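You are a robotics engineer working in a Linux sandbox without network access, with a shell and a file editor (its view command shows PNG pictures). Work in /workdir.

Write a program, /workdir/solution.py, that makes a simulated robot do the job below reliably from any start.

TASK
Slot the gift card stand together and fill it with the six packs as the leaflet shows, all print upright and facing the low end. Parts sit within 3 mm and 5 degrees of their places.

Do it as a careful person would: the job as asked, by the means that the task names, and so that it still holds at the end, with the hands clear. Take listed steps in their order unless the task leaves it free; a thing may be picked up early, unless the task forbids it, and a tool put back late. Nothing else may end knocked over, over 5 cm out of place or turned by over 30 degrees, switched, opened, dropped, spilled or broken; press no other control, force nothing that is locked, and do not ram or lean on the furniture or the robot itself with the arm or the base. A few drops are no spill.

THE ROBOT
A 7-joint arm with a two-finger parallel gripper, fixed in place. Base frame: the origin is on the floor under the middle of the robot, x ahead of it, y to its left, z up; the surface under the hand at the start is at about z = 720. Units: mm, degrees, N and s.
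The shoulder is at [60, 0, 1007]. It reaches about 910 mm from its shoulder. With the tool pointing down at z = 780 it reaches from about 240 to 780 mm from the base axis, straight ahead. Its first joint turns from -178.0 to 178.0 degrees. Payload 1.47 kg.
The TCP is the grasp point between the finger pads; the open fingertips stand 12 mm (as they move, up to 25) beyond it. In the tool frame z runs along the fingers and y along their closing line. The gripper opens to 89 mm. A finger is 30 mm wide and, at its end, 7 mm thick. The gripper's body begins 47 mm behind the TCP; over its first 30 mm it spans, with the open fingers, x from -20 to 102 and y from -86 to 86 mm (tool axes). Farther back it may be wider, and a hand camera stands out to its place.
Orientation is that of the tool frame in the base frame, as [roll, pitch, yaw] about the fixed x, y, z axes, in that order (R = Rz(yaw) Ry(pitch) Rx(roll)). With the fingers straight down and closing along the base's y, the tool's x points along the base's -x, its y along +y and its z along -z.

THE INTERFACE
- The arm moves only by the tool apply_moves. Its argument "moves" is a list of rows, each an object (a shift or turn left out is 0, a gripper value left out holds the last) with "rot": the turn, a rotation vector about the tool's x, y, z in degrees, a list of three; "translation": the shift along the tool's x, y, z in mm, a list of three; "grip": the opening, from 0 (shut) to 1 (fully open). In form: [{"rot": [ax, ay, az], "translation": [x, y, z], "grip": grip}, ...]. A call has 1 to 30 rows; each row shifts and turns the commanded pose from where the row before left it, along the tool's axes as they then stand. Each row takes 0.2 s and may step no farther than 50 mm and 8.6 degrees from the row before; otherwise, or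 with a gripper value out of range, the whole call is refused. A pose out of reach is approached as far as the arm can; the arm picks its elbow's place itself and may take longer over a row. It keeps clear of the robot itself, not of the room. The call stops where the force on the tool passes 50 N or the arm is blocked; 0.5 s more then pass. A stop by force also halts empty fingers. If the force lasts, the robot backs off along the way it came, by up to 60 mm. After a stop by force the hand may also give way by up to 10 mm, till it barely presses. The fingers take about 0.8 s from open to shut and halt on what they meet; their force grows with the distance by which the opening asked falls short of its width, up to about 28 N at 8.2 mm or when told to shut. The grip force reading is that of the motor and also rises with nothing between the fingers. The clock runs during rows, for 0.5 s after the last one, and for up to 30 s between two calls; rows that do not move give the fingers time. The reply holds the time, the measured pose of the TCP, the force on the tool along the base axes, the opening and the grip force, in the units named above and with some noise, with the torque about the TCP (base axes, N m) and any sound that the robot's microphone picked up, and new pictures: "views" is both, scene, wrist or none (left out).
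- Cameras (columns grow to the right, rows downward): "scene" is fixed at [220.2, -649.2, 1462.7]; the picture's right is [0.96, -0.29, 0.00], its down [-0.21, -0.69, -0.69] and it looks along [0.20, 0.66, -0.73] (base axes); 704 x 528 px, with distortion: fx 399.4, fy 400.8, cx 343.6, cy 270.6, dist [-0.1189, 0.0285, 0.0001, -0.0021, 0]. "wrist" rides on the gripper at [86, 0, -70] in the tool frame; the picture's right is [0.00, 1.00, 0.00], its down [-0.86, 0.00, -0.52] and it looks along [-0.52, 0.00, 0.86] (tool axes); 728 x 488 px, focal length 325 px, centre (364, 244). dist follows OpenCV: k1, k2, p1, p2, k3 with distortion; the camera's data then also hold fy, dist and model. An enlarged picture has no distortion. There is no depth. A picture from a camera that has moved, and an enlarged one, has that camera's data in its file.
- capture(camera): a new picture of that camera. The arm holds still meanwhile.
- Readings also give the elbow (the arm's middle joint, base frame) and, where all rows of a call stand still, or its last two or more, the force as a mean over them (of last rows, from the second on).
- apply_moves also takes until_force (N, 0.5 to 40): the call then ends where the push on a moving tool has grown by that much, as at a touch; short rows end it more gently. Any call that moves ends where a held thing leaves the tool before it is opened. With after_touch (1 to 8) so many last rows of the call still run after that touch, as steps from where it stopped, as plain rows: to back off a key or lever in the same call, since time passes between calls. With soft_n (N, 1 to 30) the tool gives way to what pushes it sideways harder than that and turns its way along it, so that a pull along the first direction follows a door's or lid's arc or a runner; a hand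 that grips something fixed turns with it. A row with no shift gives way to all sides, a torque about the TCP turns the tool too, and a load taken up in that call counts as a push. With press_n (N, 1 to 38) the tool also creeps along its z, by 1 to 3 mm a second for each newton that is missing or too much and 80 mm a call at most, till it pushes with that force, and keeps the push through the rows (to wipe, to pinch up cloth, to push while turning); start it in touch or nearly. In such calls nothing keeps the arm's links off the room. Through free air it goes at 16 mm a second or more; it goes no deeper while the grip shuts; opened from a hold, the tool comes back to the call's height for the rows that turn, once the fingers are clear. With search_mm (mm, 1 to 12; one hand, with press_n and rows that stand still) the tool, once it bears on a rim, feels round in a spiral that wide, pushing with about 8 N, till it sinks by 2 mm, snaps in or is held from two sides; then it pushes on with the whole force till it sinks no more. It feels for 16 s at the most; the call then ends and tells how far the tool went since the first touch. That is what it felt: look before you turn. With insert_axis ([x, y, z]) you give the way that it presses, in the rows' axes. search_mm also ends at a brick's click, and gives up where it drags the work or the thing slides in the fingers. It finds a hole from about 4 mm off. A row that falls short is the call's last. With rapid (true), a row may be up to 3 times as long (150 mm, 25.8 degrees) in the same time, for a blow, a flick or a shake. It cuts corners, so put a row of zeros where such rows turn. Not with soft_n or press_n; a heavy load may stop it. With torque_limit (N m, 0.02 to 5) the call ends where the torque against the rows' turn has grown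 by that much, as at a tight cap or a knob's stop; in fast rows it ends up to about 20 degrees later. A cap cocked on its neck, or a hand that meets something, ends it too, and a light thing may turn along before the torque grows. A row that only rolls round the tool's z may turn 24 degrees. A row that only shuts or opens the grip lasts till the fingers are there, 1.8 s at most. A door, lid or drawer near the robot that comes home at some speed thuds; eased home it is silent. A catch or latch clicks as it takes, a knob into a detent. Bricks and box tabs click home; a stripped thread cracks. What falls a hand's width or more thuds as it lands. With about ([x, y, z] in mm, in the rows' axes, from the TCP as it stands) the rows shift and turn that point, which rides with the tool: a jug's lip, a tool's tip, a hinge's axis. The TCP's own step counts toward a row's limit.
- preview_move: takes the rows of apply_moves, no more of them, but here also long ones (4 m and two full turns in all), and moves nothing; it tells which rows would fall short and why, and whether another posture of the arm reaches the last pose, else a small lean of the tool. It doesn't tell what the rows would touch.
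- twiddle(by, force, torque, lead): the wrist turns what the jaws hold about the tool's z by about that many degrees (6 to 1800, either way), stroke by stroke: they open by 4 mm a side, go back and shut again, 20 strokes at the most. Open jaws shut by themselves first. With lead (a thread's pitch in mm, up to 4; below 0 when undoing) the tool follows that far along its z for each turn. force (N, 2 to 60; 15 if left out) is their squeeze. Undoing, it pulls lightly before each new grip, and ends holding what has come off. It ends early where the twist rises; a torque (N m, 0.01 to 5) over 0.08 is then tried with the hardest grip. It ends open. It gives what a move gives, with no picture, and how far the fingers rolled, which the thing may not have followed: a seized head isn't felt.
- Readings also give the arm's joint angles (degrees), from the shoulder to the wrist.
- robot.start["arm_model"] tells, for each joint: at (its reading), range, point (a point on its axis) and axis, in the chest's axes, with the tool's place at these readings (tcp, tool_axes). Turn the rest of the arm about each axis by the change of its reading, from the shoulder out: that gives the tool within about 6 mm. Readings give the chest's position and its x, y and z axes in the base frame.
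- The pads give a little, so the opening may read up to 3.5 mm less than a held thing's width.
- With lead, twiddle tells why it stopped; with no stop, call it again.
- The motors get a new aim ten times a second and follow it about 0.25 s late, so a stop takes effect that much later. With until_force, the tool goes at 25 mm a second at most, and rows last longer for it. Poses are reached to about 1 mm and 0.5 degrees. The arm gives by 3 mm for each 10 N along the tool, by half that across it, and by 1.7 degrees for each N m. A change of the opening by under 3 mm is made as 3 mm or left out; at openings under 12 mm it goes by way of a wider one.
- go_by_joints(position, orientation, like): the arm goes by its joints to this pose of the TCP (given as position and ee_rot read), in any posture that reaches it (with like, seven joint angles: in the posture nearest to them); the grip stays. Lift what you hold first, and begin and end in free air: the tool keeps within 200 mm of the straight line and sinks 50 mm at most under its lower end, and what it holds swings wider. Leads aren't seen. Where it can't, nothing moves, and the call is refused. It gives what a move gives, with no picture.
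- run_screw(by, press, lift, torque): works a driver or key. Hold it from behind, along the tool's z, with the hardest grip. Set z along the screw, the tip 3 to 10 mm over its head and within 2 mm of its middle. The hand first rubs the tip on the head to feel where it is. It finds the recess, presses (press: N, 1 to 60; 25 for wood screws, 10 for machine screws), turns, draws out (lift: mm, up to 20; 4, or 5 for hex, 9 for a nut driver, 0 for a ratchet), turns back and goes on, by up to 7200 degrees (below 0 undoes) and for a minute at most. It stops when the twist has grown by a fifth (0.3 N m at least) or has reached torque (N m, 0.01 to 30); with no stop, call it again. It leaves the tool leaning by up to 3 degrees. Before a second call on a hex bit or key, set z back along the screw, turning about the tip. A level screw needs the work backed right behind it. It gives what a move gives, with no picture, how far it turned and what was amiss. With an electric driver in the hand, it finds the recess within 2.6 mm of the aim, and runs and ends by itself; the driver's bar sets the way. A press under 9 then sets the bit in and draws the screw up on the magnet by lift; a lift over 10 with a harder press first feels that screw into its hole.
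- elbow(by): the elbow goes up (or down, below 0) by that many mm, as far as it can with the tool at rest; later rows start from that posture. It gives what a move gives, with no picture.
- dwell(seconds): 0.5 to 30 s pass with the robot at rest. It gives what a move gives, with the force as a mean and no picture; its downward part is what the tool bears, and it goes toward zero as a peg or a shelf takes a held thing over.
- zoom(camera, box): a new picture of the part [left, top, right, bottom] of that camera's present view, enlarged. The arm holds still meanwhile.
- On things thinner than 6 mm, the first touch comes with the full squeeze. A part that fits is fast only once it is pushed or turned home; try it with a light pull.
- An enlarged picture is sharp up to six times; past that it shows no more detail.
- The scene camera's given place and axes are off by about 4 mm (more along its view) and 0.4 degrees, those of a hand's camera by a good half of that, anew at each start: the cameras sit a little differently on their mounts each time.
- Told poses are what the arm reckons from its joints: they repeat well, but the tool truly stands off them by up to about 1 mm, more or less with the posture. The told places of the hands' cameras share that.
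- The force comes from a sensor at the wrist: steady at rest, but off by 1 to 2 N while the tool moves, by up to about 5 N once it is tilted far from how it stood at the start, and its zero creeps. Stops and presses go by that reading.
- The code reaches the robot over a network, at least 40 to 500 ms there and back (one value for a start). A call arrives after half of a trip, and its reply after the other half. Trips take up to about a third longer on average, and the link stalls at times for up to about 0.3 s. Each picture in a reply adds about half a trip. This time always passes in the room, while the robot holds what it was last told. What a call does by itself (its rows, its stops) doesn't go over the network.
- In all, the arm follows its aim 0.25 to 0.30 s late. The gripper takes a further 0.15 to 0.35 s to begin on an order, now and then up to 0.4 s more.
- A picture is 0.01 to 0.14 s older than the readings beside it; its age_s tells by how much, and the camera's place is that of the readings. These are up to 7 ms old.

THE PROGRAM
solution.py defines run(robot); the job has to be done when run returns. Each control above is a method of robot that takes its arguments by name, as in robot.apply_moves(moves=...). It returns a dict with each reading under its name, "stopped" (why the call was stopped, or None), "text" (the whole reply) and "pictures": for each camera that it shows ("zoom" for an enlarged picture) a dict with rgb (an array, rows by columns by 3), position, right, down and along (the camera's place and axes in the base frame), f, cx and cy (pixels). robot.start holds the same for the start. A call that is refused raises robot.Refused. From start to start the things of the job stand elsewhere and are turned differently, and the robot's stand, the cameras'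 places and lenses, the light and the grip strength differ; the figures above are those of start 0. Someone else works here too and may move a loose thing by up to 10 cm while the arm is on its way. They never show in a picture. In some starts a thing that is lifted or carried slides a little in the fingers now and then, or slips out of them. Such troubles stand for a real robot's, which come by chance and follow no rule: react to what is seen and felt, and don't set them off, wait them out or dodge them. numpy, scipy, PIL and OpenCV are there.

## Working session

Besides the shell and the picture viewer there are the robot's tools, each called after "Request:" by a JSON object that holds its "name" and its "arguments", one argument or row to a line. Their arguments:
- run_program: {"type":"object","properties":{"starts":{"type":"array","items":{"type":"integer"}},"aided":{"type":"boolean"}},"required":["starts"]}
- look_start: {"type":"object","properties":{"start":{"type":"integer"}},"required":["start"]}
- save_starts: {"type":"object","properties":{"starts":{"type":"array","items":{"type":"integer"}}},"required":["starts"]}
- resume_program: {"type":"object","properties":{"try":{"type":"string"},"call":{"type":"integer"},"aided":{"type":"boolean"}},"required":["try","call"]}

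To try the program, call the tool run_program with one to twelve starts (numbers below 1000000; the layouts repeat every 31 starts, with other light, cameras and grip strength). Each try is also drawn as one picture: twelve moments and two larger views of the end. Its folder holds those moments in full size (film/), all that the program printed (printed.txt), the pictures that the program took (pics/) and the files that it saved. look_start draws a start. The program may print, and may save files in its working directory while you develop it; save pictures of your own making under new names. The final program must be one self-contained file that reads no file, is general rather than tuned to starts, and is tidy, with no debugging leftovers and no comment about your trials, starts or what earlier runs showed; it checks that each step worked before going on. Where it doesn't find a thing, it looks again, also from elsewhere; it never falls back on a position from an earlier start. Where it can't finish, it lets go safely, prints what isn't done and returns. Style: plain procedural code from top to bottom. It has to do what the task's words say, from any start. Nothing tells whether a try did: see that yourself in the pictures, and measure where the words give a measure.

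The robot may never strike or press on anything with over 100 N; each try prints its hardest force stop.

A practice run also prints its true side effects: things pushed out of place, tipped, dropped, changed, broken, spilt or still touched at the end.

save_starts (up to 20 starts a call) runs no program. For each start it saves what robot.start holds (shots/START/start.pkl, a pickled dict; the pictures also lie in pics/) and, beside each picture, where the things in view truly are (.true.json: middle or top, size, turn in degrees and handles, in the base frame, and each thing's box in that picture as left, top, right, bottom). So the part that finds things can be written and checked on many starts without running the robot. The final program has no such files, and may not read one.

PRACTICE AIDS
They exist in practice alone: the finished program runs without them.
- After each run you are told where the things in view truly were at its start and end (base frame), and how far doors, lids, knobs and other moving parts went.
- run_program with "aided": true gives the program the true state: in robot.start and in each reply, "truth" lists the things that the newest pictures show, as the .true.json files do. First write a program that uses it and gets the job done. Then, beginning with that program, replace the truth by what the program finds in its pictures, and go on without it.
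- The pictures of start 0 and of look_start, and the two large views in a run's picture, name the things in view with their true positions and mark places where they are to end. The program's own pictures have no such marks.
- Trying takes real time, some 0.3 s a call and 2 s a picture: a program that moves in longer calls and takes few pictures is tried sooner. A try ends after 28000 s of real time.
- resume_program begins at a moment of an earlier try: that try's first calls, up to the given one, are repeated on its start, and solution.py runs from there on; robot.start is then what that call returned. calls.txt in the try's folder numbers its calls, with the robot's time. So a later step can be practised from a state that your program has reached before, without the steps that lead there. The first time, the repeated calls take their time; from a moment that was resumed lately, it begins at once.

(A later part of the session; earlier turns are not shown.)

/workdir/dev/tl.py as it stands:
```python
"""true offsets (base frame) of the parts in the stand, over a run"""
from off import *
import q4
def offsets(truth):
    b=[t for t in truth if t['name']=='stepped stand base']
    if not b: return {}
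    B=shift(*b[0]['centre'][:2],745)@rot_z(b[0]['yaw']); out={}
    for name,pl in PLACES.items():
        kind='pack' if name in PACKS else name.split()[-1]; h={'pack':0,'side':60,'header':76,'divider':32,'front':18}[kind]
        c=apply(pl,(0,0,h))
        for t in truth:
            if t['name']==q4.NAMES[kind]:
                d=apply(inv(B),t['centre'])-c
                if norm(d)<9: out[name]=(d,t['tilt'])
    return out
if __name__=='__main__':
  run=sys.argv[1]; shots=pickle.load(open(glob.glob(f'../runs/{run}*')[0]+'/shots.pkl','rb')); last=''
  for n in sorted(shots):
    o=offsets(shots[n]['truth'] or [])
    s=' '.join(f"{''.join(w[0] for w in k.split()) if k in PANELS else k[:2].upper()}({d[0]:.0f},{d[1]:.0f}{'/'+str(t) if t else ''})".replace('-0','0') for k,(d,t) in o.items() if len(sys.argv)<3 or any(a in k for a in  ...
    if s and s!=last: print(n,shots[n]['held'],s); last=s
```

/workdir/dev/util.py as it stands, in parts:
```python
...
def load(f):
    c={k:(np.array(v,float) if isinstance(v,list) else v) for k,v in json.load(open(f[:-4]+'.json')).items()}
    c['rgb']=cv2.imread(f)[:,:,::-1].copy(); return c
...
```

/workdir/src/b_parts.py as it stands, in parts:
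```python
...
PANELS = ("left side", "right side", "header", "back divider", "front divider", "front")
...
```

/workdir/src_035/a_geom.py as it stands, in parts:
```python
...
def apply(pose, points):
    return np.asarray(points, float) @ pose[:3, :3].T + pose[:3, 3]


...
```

```bash
cd /workdir/dev; cat > q6.py <<'EOF'
"""in-hand sideways estimate of low panels: roll about the long axis, and where that puts the foot"""
from off import *
import tl
R=[]
for d in sorted(glob.glob('../runs/029_*')+glob.glob('../runs/035_*')+glob.glob('../runs/037_*')+glob.glob('../runs/038_*')):
    shots=pickle.load(open(d+'/shots.pkl','rb')); last={}
    for n in sorted(shots):
        s=shots[n]
        if s['held'] and s['held'][0] in PANELS[3:]:
            w=s['world'][s['held'][0]]; H=w['in_hand']; top=w['boxes'][:,1,2].max()
            last[s['held'][0]]=(np.degrees(H[1,2]),np.degrees(H[1,0]),apply(H,(0,0,top))[1],apply(H,(0,0,0))[1])
    print(os.path.basename(d),' | '.join(f"{k[0]+k.split()[-1][0]} roll{v[0]:5.1f} yaw{v[1]:5.1f} top{v[2]:5.1f} foot{v[3]:5.1f}" for k,v in last.items())); R+=last.values()
print(np.std(R,0).round(2))
EOF
python3 q6.py
```

```text
037_start122 header ('w4 z[-0.26, 0.0, -0.97] cam[1.0, 0.0, -0.3] plumb15', 40.0)
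037_start122 back divider ('w4 z[-0.87, 0.0, -0.5] cam[-0.5, 0.0, 0.9] plumb60', np.float64(2.2))
037_start122 front divider ('w4 z[0.69, -0.0, -0.72] cam[0.7, -0.0, 0.7] plumb44', np.float64(1.9))
037_start122 front ('w4 z[-0.74, 0.0, -0.67] cam[-0.7, 0.0, 0.7] plumb48', np.float64(1.4))
029_start100 header ('w4 z[-0.26, 0.0, -0.97] cam[1.0, 0.0, -0.3] plumb15', 40.0)
029_start100 back divider ('w4 z[-0.9, 0.0, -0.44] cam[-0.4, 0.0, 0.9] plumb64', np.float64(1.5))
029_start100 front divider ('w4 z[-0.9, 0.0, -0.44] cam[-0.4, 0.0, 0.9] plumb64', np.float64(1.6))
029_start100 front ('w4 z[-0.83, 0.0, -0.56] cam[-0.6, 0.0, 0.8] plumb56', np.float64(1.4))
029_start103 header ('w4 z[0.26, -0.0, -0.97] cam[-1.0, -0.0, -0.3] plumb15', 40.0)
029_start103 back divider ('w4 z[-0.9, 0.0, -0.44] cam[-0.4, 0.0, 0.9] plumb64', np.float64(1.6))
029_start103 front divider ('w4 z[-0.64, 0.0, -0.77] cam[-0.8, 0.0, 0.6] plumb40', np.float64(1.3))
029_start103 front ('w4 z[-0.5, 0.0, -0.87] cam[-0.9, 0.0, 0.5] plumb30', np.float64(2.4))
029_start105 header ('w4 z[-0.26, 0.0, -0.97] cam[1.0, 0.0, -0.3] plumb15', 40.0)
029_start105 back divider ('w4 z[-0.9, 0.0, -0.44] cam[-0.4, 0.0, 0.9] plumb64', np.float64(2.1))
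029_start105 front divider ('w4 z[-0.9, 0.0, -0.44] cam[-0.4, 0.0, 0.9] plumb64', np.float64(1.5))
029_start105 front ('w4 z[-0.83, 0.0, -0.56] cam[-0.6, 0.0, 0.8] plumb56', np.float64(0.9))
035_start108 header ('w4 z[-0.26, 0.0, -0.97] cam[1.0, 0.0, -0.3] plumb15', 40.0)
035_start108 back divider ('w4 z[-0.9, 0.0, -0.44] cam[-0.4, 0.0, 0.9] plumb64', np.float64(1.4))
035_start108 front divider ('w4 z[-0.87, 0.0, -0.5] cam[-0.5, 0.0, 0.9] plumb60', np.float64(1.4))
035_start108 front ('w4 z[-0.83, 0.0, -0.56] cam[-0.6, 0.0, 0.8] plumb56', np.float64(0.9))
029_start100 bd roll -0.1 yaw -0.1 top  0.6 foot  0.7 | fd roll -0.2 yaw -0.1 top  0.1 foot  0.3 | ff roll  0.3 yaw -0.2 top  0.2 foot -0.0
029_start101 bd roll  0.2 yaw -0.3 top  0.6 foot  0.4 | fd roll  0.2 yaw -0.3 top  0.9 foot  0.7 | ff roll -0.0 yaw -0.3 top  0.5 foot  0.5
029_start102 bd roll -0.1 yaw  0.1 top  0.4 foot  0.5 | fd roll  0.0 yaw -0.1 top  0.2 foot  0.2 | ff roll -0.0 yaw -0.0 top -0.1 foot -0.1
029_start103 bd roll  0.1 yaw  0.2 top -0.4 foot -0.5 | fd roll  0.0 yaw  0.4 top -0.5 foot -0.5 | ff roll  0.0 yaw  0.1 top  0.4 foot  0.4
029_start104 bd roll -0.1 yaw  0.1 top  0.3 foot  0.5 | fd roll -0.1 yaw  0.1 top  0.3 foot  0.4 | ff roll -0.2 yaw  0.1 top  0.1 foot  0.2
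029_start105 bd roll -0.1 yaw  0.0 top  1.2 foot  1.3 | fd roll -0.1 yaw  0.1 top  0.8 foot  0.9 | ff roll -0.1 yaw  0.0 top  0.9 foot  1.0
029_start106 bd roll  0.0 yaw -0.1 top  1.3 foot  1.2 | fd roll  0.1 yaw  0.0 top  1.3 foot  1.2 | ff roll -0.0 yaw  0.0 top  1.1 foot  1.1
029_start107 bd roll  0.1 yaw -0.0 top  0.7 foot  0.6 | fd roll  0.0 yaw -0.2 top  0.3 foot  0.3 | ff roll  0.1 yaw -0.1 top -0.1 foot -0.1
029_start82 bd roll -0.5 yaw  0.3 top  0.1 foot  0.6 | fd roll -0.4 yaw  0.3 top  0.1 foot  0.5 | ff roll  0.5 yaw  0.3 top -1.8 foot -2.1
029_start94 bd roll  0.5 yaw -0.2 top -0.6 foot -1.1 | fd roll  0.5 yaw -0.2 top -0.1 foot -0.6 | ff roll  0.2 yaw -0.2 top  0.3 foot  0.1
029_start95 bd roll  0.9 yaw  0.1 top -2.1 foot -3.1 | fd roll  1.0 yaw  0.2 top -2.1 foot -3.2 | ff roll  1.1 yaw  0.1 top -1.4 foot -2.1
029_start97 bd roll -0.0 yaw -0.3 top  1.3 foot  1.3 | fd roll -0.0 yaw -0.2 top  1.3 foot  1.3 | ff roll  0.0 yaw -0.3 top  1.1 foot  1.1
035_start108 bd roll -0.2 yaw  0.3 top  0.7 foot  0.9 | fd roll  0.1 yaw  0.2 top -1.1 foot -1.3 | ff roll  0.1 yaw  0.2 top -1.1 foot -1.2
035_start109 bd roll  0.1 yaw -0.1 top -0.1 foot -0.2 | fd roll -0.0 yaw -0.2 top  0.4 foot  0.4 | ff roll -0.0 yaw -0.2 top  0.1 foot  0.1
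035_start110 bd roll  1.1 yaw -0.1 top -0.9 foot -2.2 | fd roll  0.1 yaw -0.3 top -0.7 foot -0.8 | ff roll  0.0 yaw  0.0 top -1.3 foot -1.3
035_start111 bd roll  0.1 yaw  0.1 top  0.8 foot  0.7 | fd roll  0.1 yaw  0.0 top  0.7 foot  0.6 | ff roll  0.0 yaw -0.0 top  0.4 foot  0.4
035_start93 bd roll -0.0 yaw  0.2 top  0.5 foot  0.6 | fd roll  0.4 yaw  0.0 top -0.6 foot -1.0 | ff roll  0.2 yaw  0.1 top -0.7 foot -0.8
035_start96 bd roll -0.2 yaw  0.1 top  0.8 foot  1.0 | fd roll -0.3 yaw  0.0 top  0.8 foot  1.1 | ff roll -0.1 yaw  0.1 top  0.5 foot  0.6
035_start98 bd roll -0.2 yaw -0.1 top  0.1 foot  0.4 | fd roll -0.2 yaw  0.0 top  0.5 foot  0.7 | ff roll -0.2 yaw  0.1 top -0.0 foot  0.1
035_start99 bd roll -0.1 yaw -0.2 top  1.9 foot  2.0 | fd roll -0.1 yaw -0.3 top -0.1 foot -0.1 | ff roll -0.0 yaw -0.2 top -0.3 foot -0.3
037_start122 bd roll -0.1 yaw  0.2 top -0.8 foot -0.7 | fd roll  0.1 yaw  0.2 top  0.8 foot  0.7 | ff roll -0.0 yaw  0.2 top  0.5 foot  0.5
038_start100 bd roll  0.0 yaw -0.0 top -0.1 foot -0.2 | fd roll -0.4 yaw -0.0 top  0.1 foot  0.6 | ff roll -0.0 yaw  0.0 top -0.3 foot -0.3
038_start103 
038_start105 bd roll -0.2 yaw -0.1 top  0.9 foot  1.0 | fd roll -0.1 yaw -0.1 top  1.2 foot  1.4 | ff roll  0.0 yaw -0.2 top  1.2 foot  1.2
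038_start108 bd roll -0.1 yaw  0.2 top  0.6 foot  0.7 | fd roll -0.1 yaw -0.3 top  0.2 foot  0.4 | ff roll  0.2 yaw  0.1 top -1.0 foot -1.1
038_start122 
038_start97 bd roll  0.1 yaw  0.2 top  0.7 foot  0.6 | fd roll -0.1 yaw -0.0 top  0.9 foot  1.0 | ff roll -0.0 yaw -0.1 top  0.9 foot  0.9
[0.29 0.18 0.82 1.01]
```

```bash
cd /workdir; ls; ls src dev | head -100; wc -l solution.py; cmp solution.py dev/solution_039.py && echo same
```

```text
__pycache__
dev
pics
runs
shots
solution.py
src
src_020
src_022
src_024
src_026
src_027
src_029
src_035
start0
dev:
a.png
b.png
b1.py
build.py
c.png
col.py
common.py
efit.py
ev.sh
f1.py
f2.py
fake.py
fin.py
final.py
g_panels_old.py
h1.py
h10.py
h11.py
h12.py
h13.py
h14.py
h15.py
h2.py
h3.py
h4.py
h5.py
h6.py
h7.py
h8.py
h9.py
hd.py
hv.py
jh.py
k1.py
k2.py
k3.py
k4.py
leaf.py
lg.py
lg.sh
lint.py
m0.png
m1.png
mk.sh
mont.py
mount10.pkl
mount5.pkl
o1.py
off.py
p0.txt
p1.py
p1.txt
p2.py
plan.py
q.py
q1.py
q2.py
q3.py
q4.py
q5.pkl
q5.py
q6.py
q7.py
q8.py
q9.py
s1.py
s2.py
solution_014.py
solution_036.py
solution_039.py
survey.py
survey.txt
survey2.py
sv.py
svall.sh
t1.py
t2.py
t3.py
t4.py
t5.py
tl.py
util.py
v1.py
v2.py
v3.py
v4.py
v5.py
v6.py
views.pkl
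w1.py
w2.py
w3.py
z_block.py
z_drop.py
z_force.py
z_probe.py

src:
a_geom.py
1792 solution.py
same
```

```bash
cd /workdir; cat src/g_track.py src/h_plan.py
```

```text
# ---------------------------------------------------------------- keeping track

def place_of(name):
    """Where the part belongs; a plain panel may stand there either way round."""
    item, place = world[name], world["base"].pose @ PLACES[name]
    plain = item.kind in ("divider", "front") and item.pose is not None
    return place @ rot_z(180) if plain and item.pose[:3, 0] @ place[:3, 0] < 0 else place


def misplacement(name):
    """The way from the part's middle to where that belongs."""
    middle = corners_of(world[name]).mean(0)
    return apply(place_of(name), middle) - apply(world[name].pose, middle)


def in_place(name, within=3):
    item = world[name]
    return item.placed and norm(misplacement(name)) < within and norm(turn_of(inv(place_of(name)) @ item.pose)) < 4.5


def check_base(views):
    """Measures the base again and carries the parts that stand in it along. False where it is not seen."""
    base = world["base"]
    before = base.pose
    for ranges in ((10, 10, 0, 0, 0, 3), (3, 3, 0, 0, 0, 1)):
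        clarity = locate(base, views, ranges, (1, 1, 0.3, 0.02, 0.02, 0.3), 20000)
    trace("  base", clarity, moved(before, base.pose))
    if clarity < 0.5:
        base.pose = before
        if not find_base(views):
            return False
        trace("  BASE MOVED", moved(before, base.pose))
    for item in world.values():
        if item.placed:
            item.pose = base.pose @ inv(before) @ item.pose
    return True


def refind_base():
    """Looks for the base from farther off."""
    centre = apply(world["base"].pose, (0, 0, 30))
    return any(check_base(views_of(centre, sides, 30, 400)) for sides in ((0, 45), (-45, 90)))


def refind(name):
    """Looks all over for a part that is not where it was taken to be, and for the packs that it may have knocked."""
    item = world[name]
    item.placed = False
    views, last = [], item.pose
    if last is not None:
        spot = np.r_[last[:2, 3], TABLE + 40]
        item.pose = None
        slide(raised(state.tool, max(0, TABLE + 220 - state.tool[2, 3])), 20, until_force=10)
        world["unseen"] = block("room", box(170, 170, (0, 130)), shift(*spot))
        views = views_of(spot, (-50, 0, 50), 28, 380)
        del world["unseen"]
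    for spots in ROUNDS:
        views += overview(spots)
        check_base(views)
        if item.kind != "pack":
            find_panel(name, last, views)
        find_packs([pack for pack in PACKS if not world[pack].placed], views)
        if item.pose is not None:
            break
    item.placed = item.pose is not None and norm(misplacement(name)) < 12
    return item.pose is not None


def find_panel(name, last, views):
    """Looks for a panel in its holder, in the stand and where it last was, and else by its colour."""
    item = world[name]
    fits = []
    poses = [pose for pose in (world["board"].pose @ rack_place(name), place_of(name), last) if pose is not None]
    for item.pose, ranges in product(poses, ((20, 18, 0, 0, 0, 4), (20, 4, 20, 10, 6, 3))):
        locate(item, views, ranges, budget=30000)
        fits.append((support(item, views), item.pose))
    if max(fit[0] for fit in fits) < 0.6:
        item.pose = None
        fits.append((find_by_colour(name, views) - 0.1, item.pose))
    clarity, item.pose = max(fits, key=lambda fit: fit[0])
    trace("  found", name, [round(float(fit[0]), 2) for fit in fits], off(name, world["board"].pose))
    if clarity < 0.4:
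        item.pose = None


def measure(name, views):
    """Measures a part that was put into the stand. Returns how clearly it shows."""
    item = world[name]
    item.pose = place_of(name)
    if item.kind == "pack":
        clarity = locate(item, views, (2, 3, 0, 6, 0, 0), (2, 2, 0.1, 0.5, 0.1, 1))
    else:
        clarity = locate(item, views, (2, 1, 0, 12, 0, 0) if item.kind == "side" else (4, 0, 14, 0, 3, 0))
    trace("  placed", name, clarity, off(name, place_of(name)))
    return clarity


def check_stand(names):
    """Looks at the stand from the front and measures the named parts; what is unclear, from a second side too."""
    base, views, clarities = world["base"], [], {}
    names = [name for name in names if world[name].placed]
    facing = wrap(heading(base.pose[:2, 1]) - heading(base.pose[:3, 3] - state.shoulder))
    for side in sorted((facing - 35, facing + 35), key=lambda side: -side * state.reading["joint angles"][6]):
        outline = apply(base.pose, list(product((-100, 100), (-70, 70), (-16, 180))))
        views += views_of(outline.mean(0), [side], 45, 290, outline)
        if views and (check_base(views) or refind_base()):
            clarities = {name: measure(name, views) for name in names}
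            if all(clarities[name] > 0.5 and in_place(name) for name in names):
                return
    for name in names:
        if clarities.get(name, 0) < 0.4:
            refind(name)


# ---------------------------------------------------------------- checking the hold

def first_break(view, starts, way, length):
    """How many pixels along the way from each start the colour first changes sharply; NaN where it does not."""
    offsets = np.arange(-1, length, 0.25)
    pixels = starts[:, None] + offsets[:, None] * way
    colour = sum(read(view.image, pixels + side * way[::-1] * (1, -1)) for side in (-1.5, 0, 1.5))
    steps = norm(colour[:, 8:] - colour[:, :-8], axis=2) / colour[:, :1].mean(2).clip(1)
    steps, offsets = steps * in_picture(view, pixels[:, 4:-4], 3), offsets[4:-4]
    near = steps * (abs(offsets - offsets[(steps > 0.1).argmax(1), None] - 1.5) < 2.5)
    weights = np.maximum(0, near - 0.7 * near.max(1, keepdims=True)) + 1e-12
    return np.where(steps.max(1) > 0.1, weights @ offsets / weights.sum(1), np.nan)


def rim_points(item, view, spots):
    """Where a held panel's rim lies on the sight lines through these spots of its own frame, going by its width."""
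    to_camera = inv(eye(view)) @ item.pose
    seen = apply(to_camera, np.vstack([spots + (0, y, 0) for y in (-1, 0, 1)]))
    assumed = 4 * view.f / seen[:, 2]
    width = sum(first_break(view, project(view, seen), np.array([way, 0]), 1.3 * assumed.max()) for way in (1, -1))
    ratio = assumed / np.maximum(1, width - 0.65)
    return apply(inv(to_camera), seen * ratio[:, None])[(ratio > 0.5) & (ratio < 1.8)]


def in_plane(item, change):
    """A panel's pose after a shift along it, one up it and a turn in its plane."""
    return nudged(item, np.array([[change[0], 0, change[1], 0, change[2], 0]]))[0]


def rim_end(item, view, start, end):
    """A function that tells by how many pixels a pose puts the rim's end beyond the one seen; 0 if none is seen."""
    first, last = project(view, apply(inv(eye(view)) @ item.pose, [start, end]))
    way = (last - first) / norm(last - first)
    length = first_break(view, first[None], way, 300)[0]
    return lambda pose: np.nan_to_num((project(view, apply(inv(eye(view)) @ pose, end)) - first) @ way - length)


def follow_droop(item, view):
    """Follows a low panel, which shows only its top edge, by that edge's width at two places and by where it ends."""
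    top, side = item.boxes[:, 1, 2].max(), np.sign(item.pivot[0])
    spots = np.array([(side * x, 0, top) for x in range(34, -51, -1)])
    seen = max(20, in_picture(view, project(view, apply(inv(eye(view)) @ item.pose, spots)), 10).sum())
    rims = [rim_points(item, picture(apply(item.pose, part)), part) for part in (spots[:20], spots[seen - 20:seen])]
    overshoot = rim_end(item, view, (-20 * side, 0, top), (-90 * side, 0, top))

    def misfit(change, by_end):
        pose = in_plane(item, (0, *change))
        rises = [np.median(apply(inv(pose) @ item.pose, rim)[:, 2]) - top - 0.7 if len(rim) > 15 else 0 for rim in rims]
        return np.r_[by_end * overshoot(pose), rises, change] / (1.5, 0.7, 1.5, 8, 8)

    change = least_squares(misfit, np.zeros(2), args=[False]).x
    trace("  droop", [len(rim) for rim in rims], misfit(np.zeros(2), True)[:3] * (1.5, 0.7, 1.5), change, misfit(change, True)[0])
    if abs(misfit(change, True)[0]) < 12:
        change = least_squares(misfit, change, args=[True]).x
    trace("  drooped", change)
    if abs(change[0]) > 2 or abs(change[1]) > 1:
        item.pose = in_plane(item, (0, *change))


def follow_header(item, views, by_foot):
    """Follows the header, which is seen edge on, by the width of its rim and by where that ends below."""
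    lens = apply(inv(item.pose), eye(views[0])[:3, 3])
    side = np.sign(lens[0])
    angles = np.arange(heading((abs(lens[0]) - 90, lens[2] - 152)) - 8, 64)
    spots = lens * (1, 0, 1) - 90 * np.c_[side * cos(angles), 0 * angles, sin(angles)]
    rim = np.vstack([rim_points(item, view, spots) for view in views])
    overshoot = rim_end(item, views[0], (90 * side, 0, 70), (90 * side, 0, 0))

    def misfit(change):
        pose = in_plane(item, change)
        local = apply(inv(pose) @ item.pose, rim)
        outside = np.maximum(side * local[:, 0] - 90, local[:, 2] - 152)
        return np.r_[outside, change / 20, np.full(30 * by_foot, overshoot(pose) / 3)]

    change = least_squares(misfit, least_squares(misfit, np.zeros(3), loss="soft_l1").x, loss="cauchy").x
    trace("  rim", len(rim), change, np.mean(abs(misfit(change)) < 1.5))
    item.pose = in_plane(item, change)


def follow_slide(item, views, sliding):
    """Follows a side panel or a pack by its edges, with wider searches unless it plainly sits as it did."""
    before, corners = item.pose, corners_of(item)
    fits = [(0.35, before)]
    for sinking, way, turn in ((0, 6, 6), (12, 17, 0), (12, 17, 9), (6, 14, 25)):
        item.pose = raised(before, -sinking)
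        if not sinking:
            locate(item, views, ~sliding * (2, 2, 2, 1, 1, 1), np.zeros(6))
        ranges = sliding * np.r_[way if item.kind == "pack" else way / 2, way, way, turn, turn, turn]
        locate(item, views, ranges + ~sliding * np.repeat((2 * bool(sinking), 0), 3), ~sliding * 0.35, 60000)
        locate(item, views, ~sliding * (1, 1, 1, 0.7, 0.7, 0.7), sliding * 0.5)
        fits.append((support(item, views, sliding * 8) + 0.03 * (not sinking), item.pose))
        trace("  hold", fits[-1][0], moved(before @ shift(*item.pivot), item.pose @ shift(*item.pivot)))
        if fits[-1][0] > 0.66 and abs(apply(inv(before) @ item.pose, corners) - corners).max() < 3:
            break
    item.pose = max(fits, key=lambda fit: fit[0])[1]


def check_hold():
    """Measures how the held thing sits in the fingers. Returns the picture, or None where the thing is gone."""
    item, size = state.held, state.whole_view.size
    if slipped():
        return None
    views = [picture()]
    if item.kind in ("side", "header"):
        views += [enlarged(size * (0.5, row), size / 4) for row in (0.25, 0.75)]
    across = abs(item.in_hand[1, :3]) > 0.7
    sideways = np.r_[across, ~across] * (2, 2, 2, 1, 1, 1)
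    if item.kind == "header":
        for by_foot in (False, True):
            follow_header(item, views[1:], by_foot)
            locate(item, views, sideways, np.zeros(6))
    elif item.kind in ("divider", "front"):
        locate(item, views, sideways, np.zeros(6))
        follow_droop(item, views[0])
    else:
        follow_slide(item, views, sideways == 0)
    item.in_hand = inv(state.tool) @ item.pose
    return views[0]


# ---------------------------------------------------------------- choosing holds

def grasp(x, z, tilt, width, camera_turn=0, axes=np.eye(4), roll=0, spare=16):
    """A hold with the fingertips at x, z of the given axes that leans towards +x by tilt.

    A hand that comes rolled sideways reaches farther, and the thing lines up with the fingers as they close.
    """
    tip = axes @ shift(x, 0, z) @ rot_y(180 + tilt) @ rot_z(camera_turn)
    rolled = tip @ shift(0, 0, -width / 2 * abs(sin(roll))) @ rot_x(roll)
    return SimpleNamespace(pose=backed(tip, tip_length(width)), taking=backed(rolled, tip_length(width)),
                           width=width, opening=min(89, width + spare))


def end_hold(top, tilt, turn, spare):
    """A hold on the end of a low panel that covers as much of its height as the side panel and the board allow."""
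    z = max(2, top - 38) + 16 * sin(tilt)
    return grasp(78 + min(16 * sin(tilt), top - 8 - z) * cos(tilt) / sin(tilt), z, tilt, 4, 0, rot_z(turn), 0, spare)


def final_holds(name):
    """Holds that leave room for the hand in the stand, best first."""
    item = world[name]
    top = item.boxes[:, 1, 2].max()
    if item.kind == "pack":
        return [grasp(16 * cos(tilt) - 7, top - 24, tilt, 58, 180, rot_z(-90), spare=8 if item.placed else 16)
                for tilt in (20, 28, 12, 36, 45, 4)]
    if item.kind == "side":
        return [grasp(30, 78, tilt, 4) for tilt in (0, -10, -20)]
    if item.kind == "header":
        return [grasp(x, top - 36, tilt, 4, 180, rot_z(turn))
                for x, tilt in ((38, 15), (38, 25), (30, 11), (0, 18), (-10, 21)) for turn in (0, 180)]
    return [end_hold(top, tilt, turn, 9 if item.placed else 16)
            for tilt in (64, 60, 56, 52, 48, 44, 40, 30) for turn in (0, 180)]


def other_holds(width, spare, depths, rolls):
    """Holds from all round a pack, across its thickness and across its width or its length."""
    axes, half = (rot_z(-90), 42.5) if width == 58 else (rot_y(90) @ rot_z(-90), 29)
    holds = []
    for tilt, camera_turn in product(range(-165, 181, 15), (180, 0)):
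        x, z = np.clip([1.5 * sin(tilt), 1.5 * cos(tilt)], -1, 1)
        holds.append(grasp(12 * x, 19 * z, tilt, 18, camera_turn, spare=spare))
        shares = (0, 0.5, -0.5, 0.75, -0.75)[:1 + 2 * len(depths)]
        for share, depth, roll in product(shares, depths, rolls) if abs(z) < 0.5 else product([0], depths, [0]):
            across = np.sign(x) * (16 * abs(cos(tilt)) + 9 - depth) * (abs(x) > 0.5)
            if depth - width * abs(sin(roll)) > 3.5:
                along = (half - 23.5) * z + share * half
                holds.append(grasp(across, along, tilt, width, camera_turn, axes, roll, spare))
    return holds


def entry(name):
    """How far above its place a part is clear of what it goes into."""
    return {"side": 14, "header": 64, "divider": 64, "front": 36, "pack": 44}[world[name].kind]


def waiting_pose(name, goal):
    """Where a part waits before it goes in: above its place and towards the low end."""
    away = -16 * world["base"].pose[:3, 1] * (world[name].kind not in ("side", "header"))
    return shift(*away) @ raised(goal, entry(name) + 14)


def dipped(pose):
    """A side panel's pose turned about the lower corner of its high end, so that this corner leads."""
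    return pose @ shift(52, 0, 0) @ rot_y(6) @ shift(-52, 0, 0)


def room_to_hold(tool, hold, others):
    """The room that the hand has to come to this pose, close and lift, or to do the same backwards."""
    if tool[2, 2] > -cos(66):
        return -np.inf
    room = min(gap_between(solids(tool, hand_boxes(opening)), others) for opening in (hold.width, hold.opening))
    poses = [backed(tool, 55), backed(tool, 25), tool, raised(tool, 35)]
    return min(room, clearance(poses, hold.opening, others)) if room > 0.8 else room


def room_to_fit(name, goal, hold, others):
    tool = backed(goal @ hold.pose, 4 if world[name].kind in ("divider", "front") else 0)
    entering = dipped(goal) @ hold.pose if world[name].kind == "side" else tool
    poses = [waiting_pose(name, tool), raised(entering, entry(name)), tool, backed(tool, 45)]
    return clearance(poses, hold.width + (4 if world[name].kind == "pack" else 10), others)


def is_new(name, tool):
    """Whether this tool pose has not yet been tried in vain on the part."""
    return all(norm((tool - tried)[:3, 3]) > 3 or norm(turn_of(inv(tried) @ tool)) > 3 for tried in world[name].tried)


def plan_fit(name, pose, others, at_stand, margins=(3, 0.8)):
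    """The hold and the goal that take the part from this pose straight into its place, or None."""
    place = world["base"].pose @ PLACES[name]
    goals = [place, place @ rot_z(180)] if world[name].kind in ("divider", "front") else [place]
    for margin, hold, goal in product(margins, final_holds(name), goals):
        if (is_new(name, pose @ hold.taking) and room_to_hold(pose @ hold.taking, hold, others) > margin
                and room_to_fit(name, goal, hold, at_stand) > 0.8):
            return hold, goal
    return None


def resting_poses(name, shunned):
    """Poses in which a pack can stand or lie on the board, away from the shunned points, the handiest first."""
    others, standing = obstacles([name]), obstacles([name, "board"])
    ranked, spots = [], []
    for u, v in product(range(-340, 341, 20), range(-120, 121, 20)):
        pose = world["board"].pose @ shift(u, v, 0)
        if abs(u) > 170 and gap_between(solids(pose, box(36, 36, (2, 90))[None]), others) > 0.5:
            room = gap_between(solids(pose, box(70, 70, (2, 90))[None]), standing)
            room -= sum(max(0, 180 - norm(pose[:2, 3] - point[:2])) for point in shunned)
            ranked.append((abs(norm(pose[:2, 3] - state.shoulder[:2]) - 470) - 4 * room, pose))
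    for _, pose in sorted(ranked, key=lambda entry: entry[0]):
        if all(norm((pose - spot)[:3, 3]) > 60 for spot in spots):
            spots.append(pose)
    rests = [shift(0, 0, 42.5), shift(0, 0, 9) @ rot_z(180) @ rot_x(-90), shift(0, 0, 9) @ rot_x(90),
             shift(0, 0, 29) @ rot_y(90), shift(0, 0, 29) @ rot_y(-90)]
    yaws = sorted(range(-150, 181, 30), key=abs)
    poses = [spot @ rot_z(yaw) @ rest for rest, spot, yaw in product(rests, spots[:8], yaws)]
    return [pose for pose in poses if gap_between(solids(raised(pose, 5), world[name].boxes), others) > 4.5]


def usable_holds(name, pose, others, tight=True):
    """The holds that can take a pack at this pose, roomy and upright ones first; tight ones if there are no others."""
    families = [(58, 16, [16], [0]), (58, 9, [16, 12, 8], [0, 7, -7, 12, -12]), (85, 4, [16, 12, 8], [0, 7, -7])]
    for family in families if tight else families[:1]:
        rooms = [(room_to_hold(pose @ hold.taking, hold, others), hold) for hold in other_holds(*family)]
        rooms.sort(key=lambda entry: 4 * (pose @ entry[1].pose)[2, 2] - min(entry[0], 3))
        holds = [hold for room, hold in rooms if room > 0.8 and is_new(name, pose @ hold.taking)]
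        if holds:
            return holds[:60]
    return []


def built(without):
    """The obstacles as they will be once the stand is built, with some extra room round its panels."""
    walls = [solids(place_of(name), world[name].boxes + [[-5], [5]]) for name in PANELS]
    return joined(walls + [obstacles(PANELS + tuple(without))])


def plan_aside(name, shunned=(), anywhere=False):
    """The hold and the resting pose that begin the shortest chain of moves which takes a pack into its place.

    Where there is no such chain, it gives None or, if told so, any move into the open.
    """
    others, later, at_stand = obstacles([name]), built([name]), obstacles(PANELS + (name,))
    rests, unused = resting_poses(name, shunned), other_holds(58, 16, [16], [0])
    carried = [(hold, None) for hold in usable_holds(name, world[name].pose, others)]
    any_move = None

    def suits(hold, rest):
        return room_to_hold(rest @ hold.pose, hold, others) > 1 and is_new(name, rest @ hold.pose)

    for _ in range(3):
        reached, left = [], []
        for rest in rests:
            move = next((first or (hold, rest) for hold, first in carried if suits(hold, rest)), None)
            if move and plan_fit(name, rest, later, at_stand, [3]):
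                return move
            any_move = any_move or move
            (reached if move else left).append((rest, move))
        others, rests = later, [rest for rest, _ in left]
        firsts = [next((move for rest, move in reached if suits(hold, rest)), None) for hold in unused]
        carried = [(hold, first) for hold, first in zip(unused, firsts) if first]
        unused = [hold for hold, first in zip(unused, firsts) if not first]
    return any_move if anywhere else None


def in_the_way(name):
    """The loose packs that keep the hand from the part or from its place, the likeliest first."""
    item = world[name]
    loose = [other for other in PACKS if other != name and not world[other].placed and world[other].pose is not None]
    loose.sort(key=lambda other: min(norm((world[other].pose - pose)[:3, 3]) for pose in (item.pose, place_of(name))))

    def ways_without(names):
        others = obstacles([name] + names)
        if item.kind != "pack":
            return bool(plan_fit(name, item.pose, others, others))
        fitting = [hold for hold in final_holds(name) if room_to_fit(name, place_of(name), hold, others) > 0.8]
        taking = usable_holds(name, item.pose, others, False)
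        return len(fitting) + len(taking) + bool(taking or usable_holds(name, item.pose, others))

    ways = ways_without([])
    singly = [other for other in loose[:3] if ways_without([other]) > ways]
    return singly or (loose[:3] if ways_without(loose) > ways else [])
```

```bash
cd /workdir; cat src/i_move.py src/j_run.py
```

```text
# ---------------------------------------------------------------- taking and placing

def take_hold(item, width):
    """Closes on the thing; from then on it moves with the tool. False where the fingers found something else."""
    set_opening(max(0, width - 7))
    state.opening = width
    trace("  gripped", state.reading["grip_width"], state.reading["gripper_force"])
    if not width - 3.6 < state.reading["grip_width"] < width + (4.5 if item.kind == "pack" else 2.5):
        return False
    in_hand = inv(state.tool) @ item.pose
    closing = in_hand[1, :3] * (abs(in_hand[1, :3]) == abs(in_hand[1, :3]).max())
    square = np.cross(in_hand[:3, :3] @ closing / norm(closing), (0, 1, 0))
    pads = np.array([0, 0, tip_length(width) - 12])
    item.in_hand = shift(*pads) @ frame(turn=np.degrees(square)) @ shift(*-pads) @ in_hand
    item.in_hand[1, 3] -= apply(item.in_hand, corners_of(item).mean(0))[1]
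    item.pivot = apply(inv(item.in_hand), pads)
    item.pose = state.tool @ item.in_hand
    item.placed = False
    state.held = item
    return True


def let_go():
    """Opens a little and draws the fingers out."""
    if state.held:
        state.held.pivot = np.zeros(3)
    state.held = None
    set_opening(min(89, state.opening + 10))
    trace("  released", forces())
    slide(backed(state.tool, 45), 5)


def give_up_hold():
    """Lowers what is still in the fingers until it touches, and lets go there."""
    if not slipped():
        slide(raised(state.tool, TABLE - state.tool[2, 3]), 5, until_force=3)
    let_go()


def take(name, hold):
    """Comes to the part and grips it. False where it was not there or is turned otherwise than planned."""
    item = world[name]
    leaning = item.placed and item.kind == "side"
    set_opening(min(89, hold.opening + (12 + 4 * norm(misplacement(name)) if leaning else 0)))
    if not travel(backed(item.pose @ hold.taking, 55)):
        item.tried.append(item.pose @ hold.taking)
        return False
    before = item.pose
    views = [picture()]
    ranges = (5, 5, 3, 3, 3, 4) if item.kind == "pack" else (1.5, 2.5, 0, 2, 0, 1)
    clarity = locate(item, views, ranges, (0.7, 0.7, 0.3, 0.3, 0.1, 0.3))
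    trace("  standoff", clarity, moved(before, item.pose))
    if clarity < 0.5:
        item.pose = before
        slide(backed(state.tool, 40))
        refind(name)
        return False
    if item.kind == "pack":
        read_print(name, views)
    if norm(turn_of(inv(before) @ item.pose)) > 45:
        return False
    goal = (place_of(name) if leaning else item.pose) @ hold.taking
    slide(backed(goal, 40))
    if not slide(goal, 3, until_force=5) or not take_hold(item, hold.width):
        trace("  PICK FAILED", err(goal), forces())
        item.tried.append(item.pose @ hold.taking)
        let_go()
        refind(name)
        return False
    item.taken_from = item.pose
    return True


def set_down(goal):
    """Stands the held thing at the goal and lets go. Where it lands on a rim, it tries a little to the side."""
    item = state.held
    if slipped():
        return False
    item.tried.append(goal @ inv(item.in_hand))
    if not travel(raised(goal, 30) @ inv(item.in_hand)) or not check_hold():
        return False
    height = 22
    for side in (0, 0.6, -0.6, 1.2, -1.2, 2, -2):
        down = goal @ shift(0, side, 0) @ inv(item.in_hand)
        slide(raised(down, height), 5, until_force=4)
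        slide(raised(down, -1), 1.7, until_force=4)
        trace("  set down", err(goal @ inv(item.in_hand)), forces())
        if slipped():
            return False
        height = item.pose[2, 3] - goal[2, 3] + 6
        if height < 13:
            let_go()
            item.pose = goal
            return True
        slide(raised(state.tool, 6))
    return False


def come_over_stand(name, local):
    """Brings the held part to its waiting pose, after a look from above the stand's top."""
    item, base = state.held, world["base"]
    for _ in range(3):
        waiting = waiting_pose(name, base.pose @ local)
        standing = [base] + [part for part in world.values() if part.placed]
        top = max(apply(part.pose, corners_of(part))[:, 2].max() for part in standing)
        rise = top + 12 - apply(waiting, corners_of(item))[:, 2].min()
        if not any(travel(raised(waiting, max(0, height)) @ inv(item.in_hand)) for height in (rise, rise / 2, 0)):
            return False
        view, before = check_hold(), base.pose
        if not view or not (check_base([view]) or refind_base()):
            return False
        if norm(base.pose[:3, 3] - before[:3, 3]) < 8:
            return travel(waiting_pose(name, base.pose @ local) @ inv(item.in_hand))
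    return False


def notch_offset(local, sides=PANELS[:2]):
    """How far the side panels' notches for a cross panel stand off their places, in the base's frame."""
    notch = (local[1, 3], 0, local[2, 3] + 48)
    return np.mean([apply(inv(world["base"].pose) @ world[side].pose, notch) - apply(PLACES[side], notch)
                    for side in sides], 0)[:2]


def slots_meet(poses):
    """Lowers the header step by step. False at the first load, before that can push a side panel over."""
    loads = []
    for pose in poses:
        slide(pose)
        force, torque = state.reading["contact_force"], state.reading["ft_torque"]
        loads.append(np.array([force[2], state.tool[:3, 1] @ torque / 0.07]))
        if norm(loads[-1] - loads[0]) > 1.6:
            trace("  RIM", len(loads), loads[-1] - loads[0])
            return False
    return True


def straighten(side, local):
    """Sets a leaning side panel upright with a slot of the header for a fork; the header's other end stays outside."""
    lean = notch_offset(local, [side])

    def tool_at(height, x, y):
        return world["base"].pose @ shift(2 * PLACES[side][0, 3] + x, y, height) @ local @ inv(state.held.in_hand)

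    trace("  FORK", side, lean)
    if not travel(tool_at(72, *lean)):
        return False
    steps = [tool_at(height, *lean) for height in np.arange(45, 32, -1.5)]
    if slide(steps[0], 2.3, until_force=6) and slots_meet(steps):
        slide(tool_at(33, 0, lean[1]), 0.7, until_force=4)
        trace("  forked", err(tool_at(33, 0, lean[1])), forces())
    return slide(raised(state.aim, 40), 3)


def ready_to_sink(name, local):
    """Checks the hold and the base, and for the header that the side panels, still unbraced, stand upright."""
    for _ in range(5):
        view = check_hold()
        if not view or not check_base([view]):
            return False
        if name != "header":
            return True
        if not all(measure(side, [view]) > 0.3 for side in PANELS[:2]):
            return False
        lean, side = max((abs(notch_offset(local, [side])[0]), side) for side in PANELS[:2])
        if lean < 2.5:
            return True
        reached = straighten(side, local)
        if not come_over_stand(name, local):
            return False
        if not reached:
            return lean < 5.3
    return False


def seat_side(goal):
    """Lowers a side panel corner first, feels for its groove and then for the groove's end, and levels it there."""
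    item, axes = state.held, world["base"].pose[:3, :3]

    def tool_at(x, y, height, pose=dipped(goal)):
        return shift(*axes @ (x, y, height)) @ pose @ inv(item.in_hand)

    for x in (0, 0.6, -0.6, 0.3, -0.3, 1.2, -1.2, 0.9, -0.9, 1.8, -1.8):
        slide(tool_at(x, -3, 12), 3, until_force=6)
        entered = slide(tool_at(x, -3, 2), 1.2, until_force=3)
        trace("  corner", x, err(tool_at(0, 0, 0)), forces())
        if slipped():
            return
        if entered:
            slide(tool_at(x, 1.8, 2), 0.5, until_force=2)
            trace("  end", err(tool_at(0, 0, 0)), forces())
            y = axes[:, 1] @ (apply(item.pose, (52, 0, 0)) - apply(goal, (52, 0, 0))) - 1
            follow(between(state.aim, tool_at(x, y, 0.3, goal), turn=0.7), until_force=6)
            trace("  down", err(tool_at(0, 0, 0, goal)), forces())
            return


def sink(name, goal):
    """Lowers a cross panel or a pack from above its place, and feels its way past rims and spacer blocks."""
    item, axes = state.held, world["base"].pose[:3, :3]
    ahead = -1.2 if item.kind == "divider" else 0

    def tool_at(height, x=0, y=0):
        return shift(*axes @ (x, y, height)) @ goal @ inv(item.in_hand)

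    def height():
        return item.pose[2, 3] - goal[2, 3]

    slide(tool_at(entry(name) + 12, 0, ahead), 5, until_force=6)
    slide(tool_at(entry(name) + 2, 0, ahead), 5, until_force=6)
    trace("  hover", err(tool_at(entry(name) + 2, 0, ahead)), forces())
    for x in {"pack": [0], "header": [0, 2.5, -2.5]}.get(item.kind, [0, 3, -3, 6, -6]):
        if x:
            slide(raised(state.aim, 5), 2.5)
            slide(tool_at(height(), x, ahead), 2.5, until_force=6)
        if item.kind == "header" and not (slide(tool_at(45, x), 2.3, until_force=6)
                                          and slots_meet([tool_at(h, x) for h in np.arange(45, 34, -1.5)])):
            continue
        if not ahead or slide(tool_at(22, x, ahead), 2.2, until_force=6):
            low = tool_at(min(17, height()), x)
            follow(between(state.aim, low, 2.3) + between(low, tool_at(0.3, x), 2.3), until_force=6)
        trace("  down", x, err(tool_at(0)), forces())
        for y in {"pack": [], "front": [-1.3, -2.6]}.get(item.kind, [1.3, 2.6]):
            if abs(height() - SPACER) < 3.5 and not slipped():
                slide(tool_at(SPACER + 4, x, y), 2, until_force=6)
                slide(tool_at(0.3, x, y), 1.5, until_force=6)
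                trace("  past block", y, err(tool_at(0)), forces())
        if slipped() or height() < entry(name) / 2 - 9:
            return


def insert(name, goal):
    """Lowers the held part into its place and lets go."""
    item, base = state.held, world["base"]
    local = inv(base.pose) @ goal
    if not come_over_stand(name, local):
        return False
    for offset in ((0, 0), (0, 0), (1.5, -1.2), (-1.5, 1.2)):
        if not ready_to_sink(name, local):
            return False
        if item.kind == "side":
            seat_side(base.pose @ local)
        else:
            aim = np.add(offset, (0, 1) if item.kind == "pack" else notch_offset(local))
            sink(name, base.pose @ shift(*aim, 0) @ local)
        if not check_hold():
            return False
        above = (apply(item.pose, corners_of(item)) - apply(base.pose @ local, corners_of(item)))[:, 2].max()
        trace("  above", above)
        if above < (5.5 if item.kind == "side" else 8.5):
            let_go()
            item.placed = True
            return True
        slide(raised(state.aim, entry(name) + 14 - item.pose[2, 3] + (base.pose @ local)[2, 3]), 3)
    return False


def regrip(name, hold):
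    """Stands a panel on the board beside its holder and grips it anew. The fingers stay round it, so it cannot fall."""
    item = state.held
    goal = world["board"].pose @ shift(-23 if item.kind in ("side", "header") else 23, 0, 0) @ rack_place(name)
    if travel(raised(goal, 30) @ inv(item.in_hand)) and check_hold():
        slide(raised(goal, -5) @ inv(item.in_hand), 1.7, until_force=4)
        trace("  REGRIP", err(goal @ inv(item.in_hand)), forces())
        set_opening(12)
        slide(goal @ hold.taking, 2, until_force=4)
        item.in_hand = inv(state.tool) @ goal
        take_hold(item, hold.width)
        slide(raised(state.tool, 35), 5)


def carry(name, hold, put):
    """Takes the part to where put leaves it. Failing that, it puts it back, or looks for it if it has slipped out."""
    item = world[name]
    height = entry(name) + 12 if item.placed else 35
    if not take(name, hold):
        return False
    slide(raised(state.tool, height), 5)
    for attempt in range(3):
        if put():
            return True
        if attempt == 0 and item.kind != "pack":
            regrip(name, hold)
        elif set_down(item.taken_from):
            break
    else:
        trace("  LOST", name, forces())
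        give_up_hold()
    refind(name)
    return False


def nudge(name, hold):
    """Shifts a part that sits off centre in the stand; the header takes leaning side panels along."""
    item, way = world[name], misplacement(name)
    item.nudges += 1
    trace("NUDGE", name, way)
    if take(name, hold):
        slide(shift(*way[:2], 0.5) @ state.tool, 0.7, until_force=6)
        let_go()
        item.placed = True
# ---------------------------------------------------------------- the job

def move_aside(name, plan):
    """Tries to move a pack as planned. False where there is no plan."""
    trace("ASIDE", name, plan and held_as(world[name].pose, plan[0]), plan and moved(world["board"].pose, plan[1]))
    if plan:
        carry(name, plan[0], lambda: set_down(plan[1]))
    return bool(plan)


def make_way(name):
    """Moves the pack itself to where it can be taken better, or else one that is in the part's way."""
    item = world[name]
    if item.kind == "pack" and move_aside(name, plan_aside(name)):
        return True
    for other in in_the_way(name):
        if move_aside(other, plan_aside(other, [item.pose[:3, 3], world[other].pose[:3, 3]], True)):
            return True
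    worth_moving = item.kind == "pack" and not item.placed and len(item.tried) < 8
    return worth_moving and move_aside(name, plan_aside(name, (), True))


def work_on(name):
    """Takes one step towards getting the part into its place. False where there is none to take."""
    item = world[name]
    if item.pose is None:
        return refind(name) or refind(name)
    others = obstacles([name])
    plan = plan_fit(name, item.pose, others, others)
    trace("PART", name, plan and held_as(item.pose, plan[0]))
    if not plan:
        return make_way(name)
    if item.kind in ("header", "pack") and in_place(name, 7):
        nudge(name, plan[0])
    elif not carry(name, plan[0], lambda: insert(name, plan[1])):
        return True
    check_stand([name] if item.kind == "pack" else {name, *PANELS[:3]})
    return True


def next_part(stuck):
    """The first part that is not in the stand, or not well enough. One that was stuck gets a last turn at the end."""
    for name in sorted(PANELS + PACKS, key=stuck.count):
        item = world[name]
        if item.kind in ("header", "pack"):
            within = 2 if item.nudges < 3 else 7
        else:
            within = 7 if world["header"].placed else 3
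        if stuck.count(name) < 2 and not in_place(name, within):
            return name
    return None


def build_and_fill():
    """Frees the packs that the stand would wall in, then puts in part after part till a last look finds all right."""
    for name in PACKS * 2:
        if world[name].pose is not None and not usable_holds(name, world[name].pose, built(PACKS), False):
            make_way(name)
    stuck = []
    for _ in range(70):
        if not next_part(stuck):
            check_stand(PANELS + PACKS)
        name = next_part(stuck)
        if name and not work_on(name):
            stuck.append(name)
        if not name or (name in stuck and name in PANELS and not world[name].placed):
            return


def run(robot):
    state.robot, state.arm, state.held, state.opening = robot, robot.start["arm_model"], None, 89
    state.chest = shift(*robot.start["chest position"])
    state.shoulder = apply(state.chest, state.arm["point"][0])
    note(robot.start)
    state.whole_view = make_view(robot.start["pictures"]["wrist"], state.tool, 89)
    try:
        if any(find_kit() and calibrate() for _ in range(2)):
            survey()
            build_and_fill()
        else:
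            print("The stand's base was not found.")
    except robot.Refused as refusal:
        print("A call was refused:", refusal)
    if state.held:
        give_up_hold()
    slide(raised(state.tool, max(0, TABLE + 300 - state.tool[2, 3])), 20, until_force=10)
    missing = [name for name in PANELS + PACKS if name not in world or not in_place(name)]
    print("Not in place: " + ", ".join(missing) if missing else "The stand is built and filled.")
```

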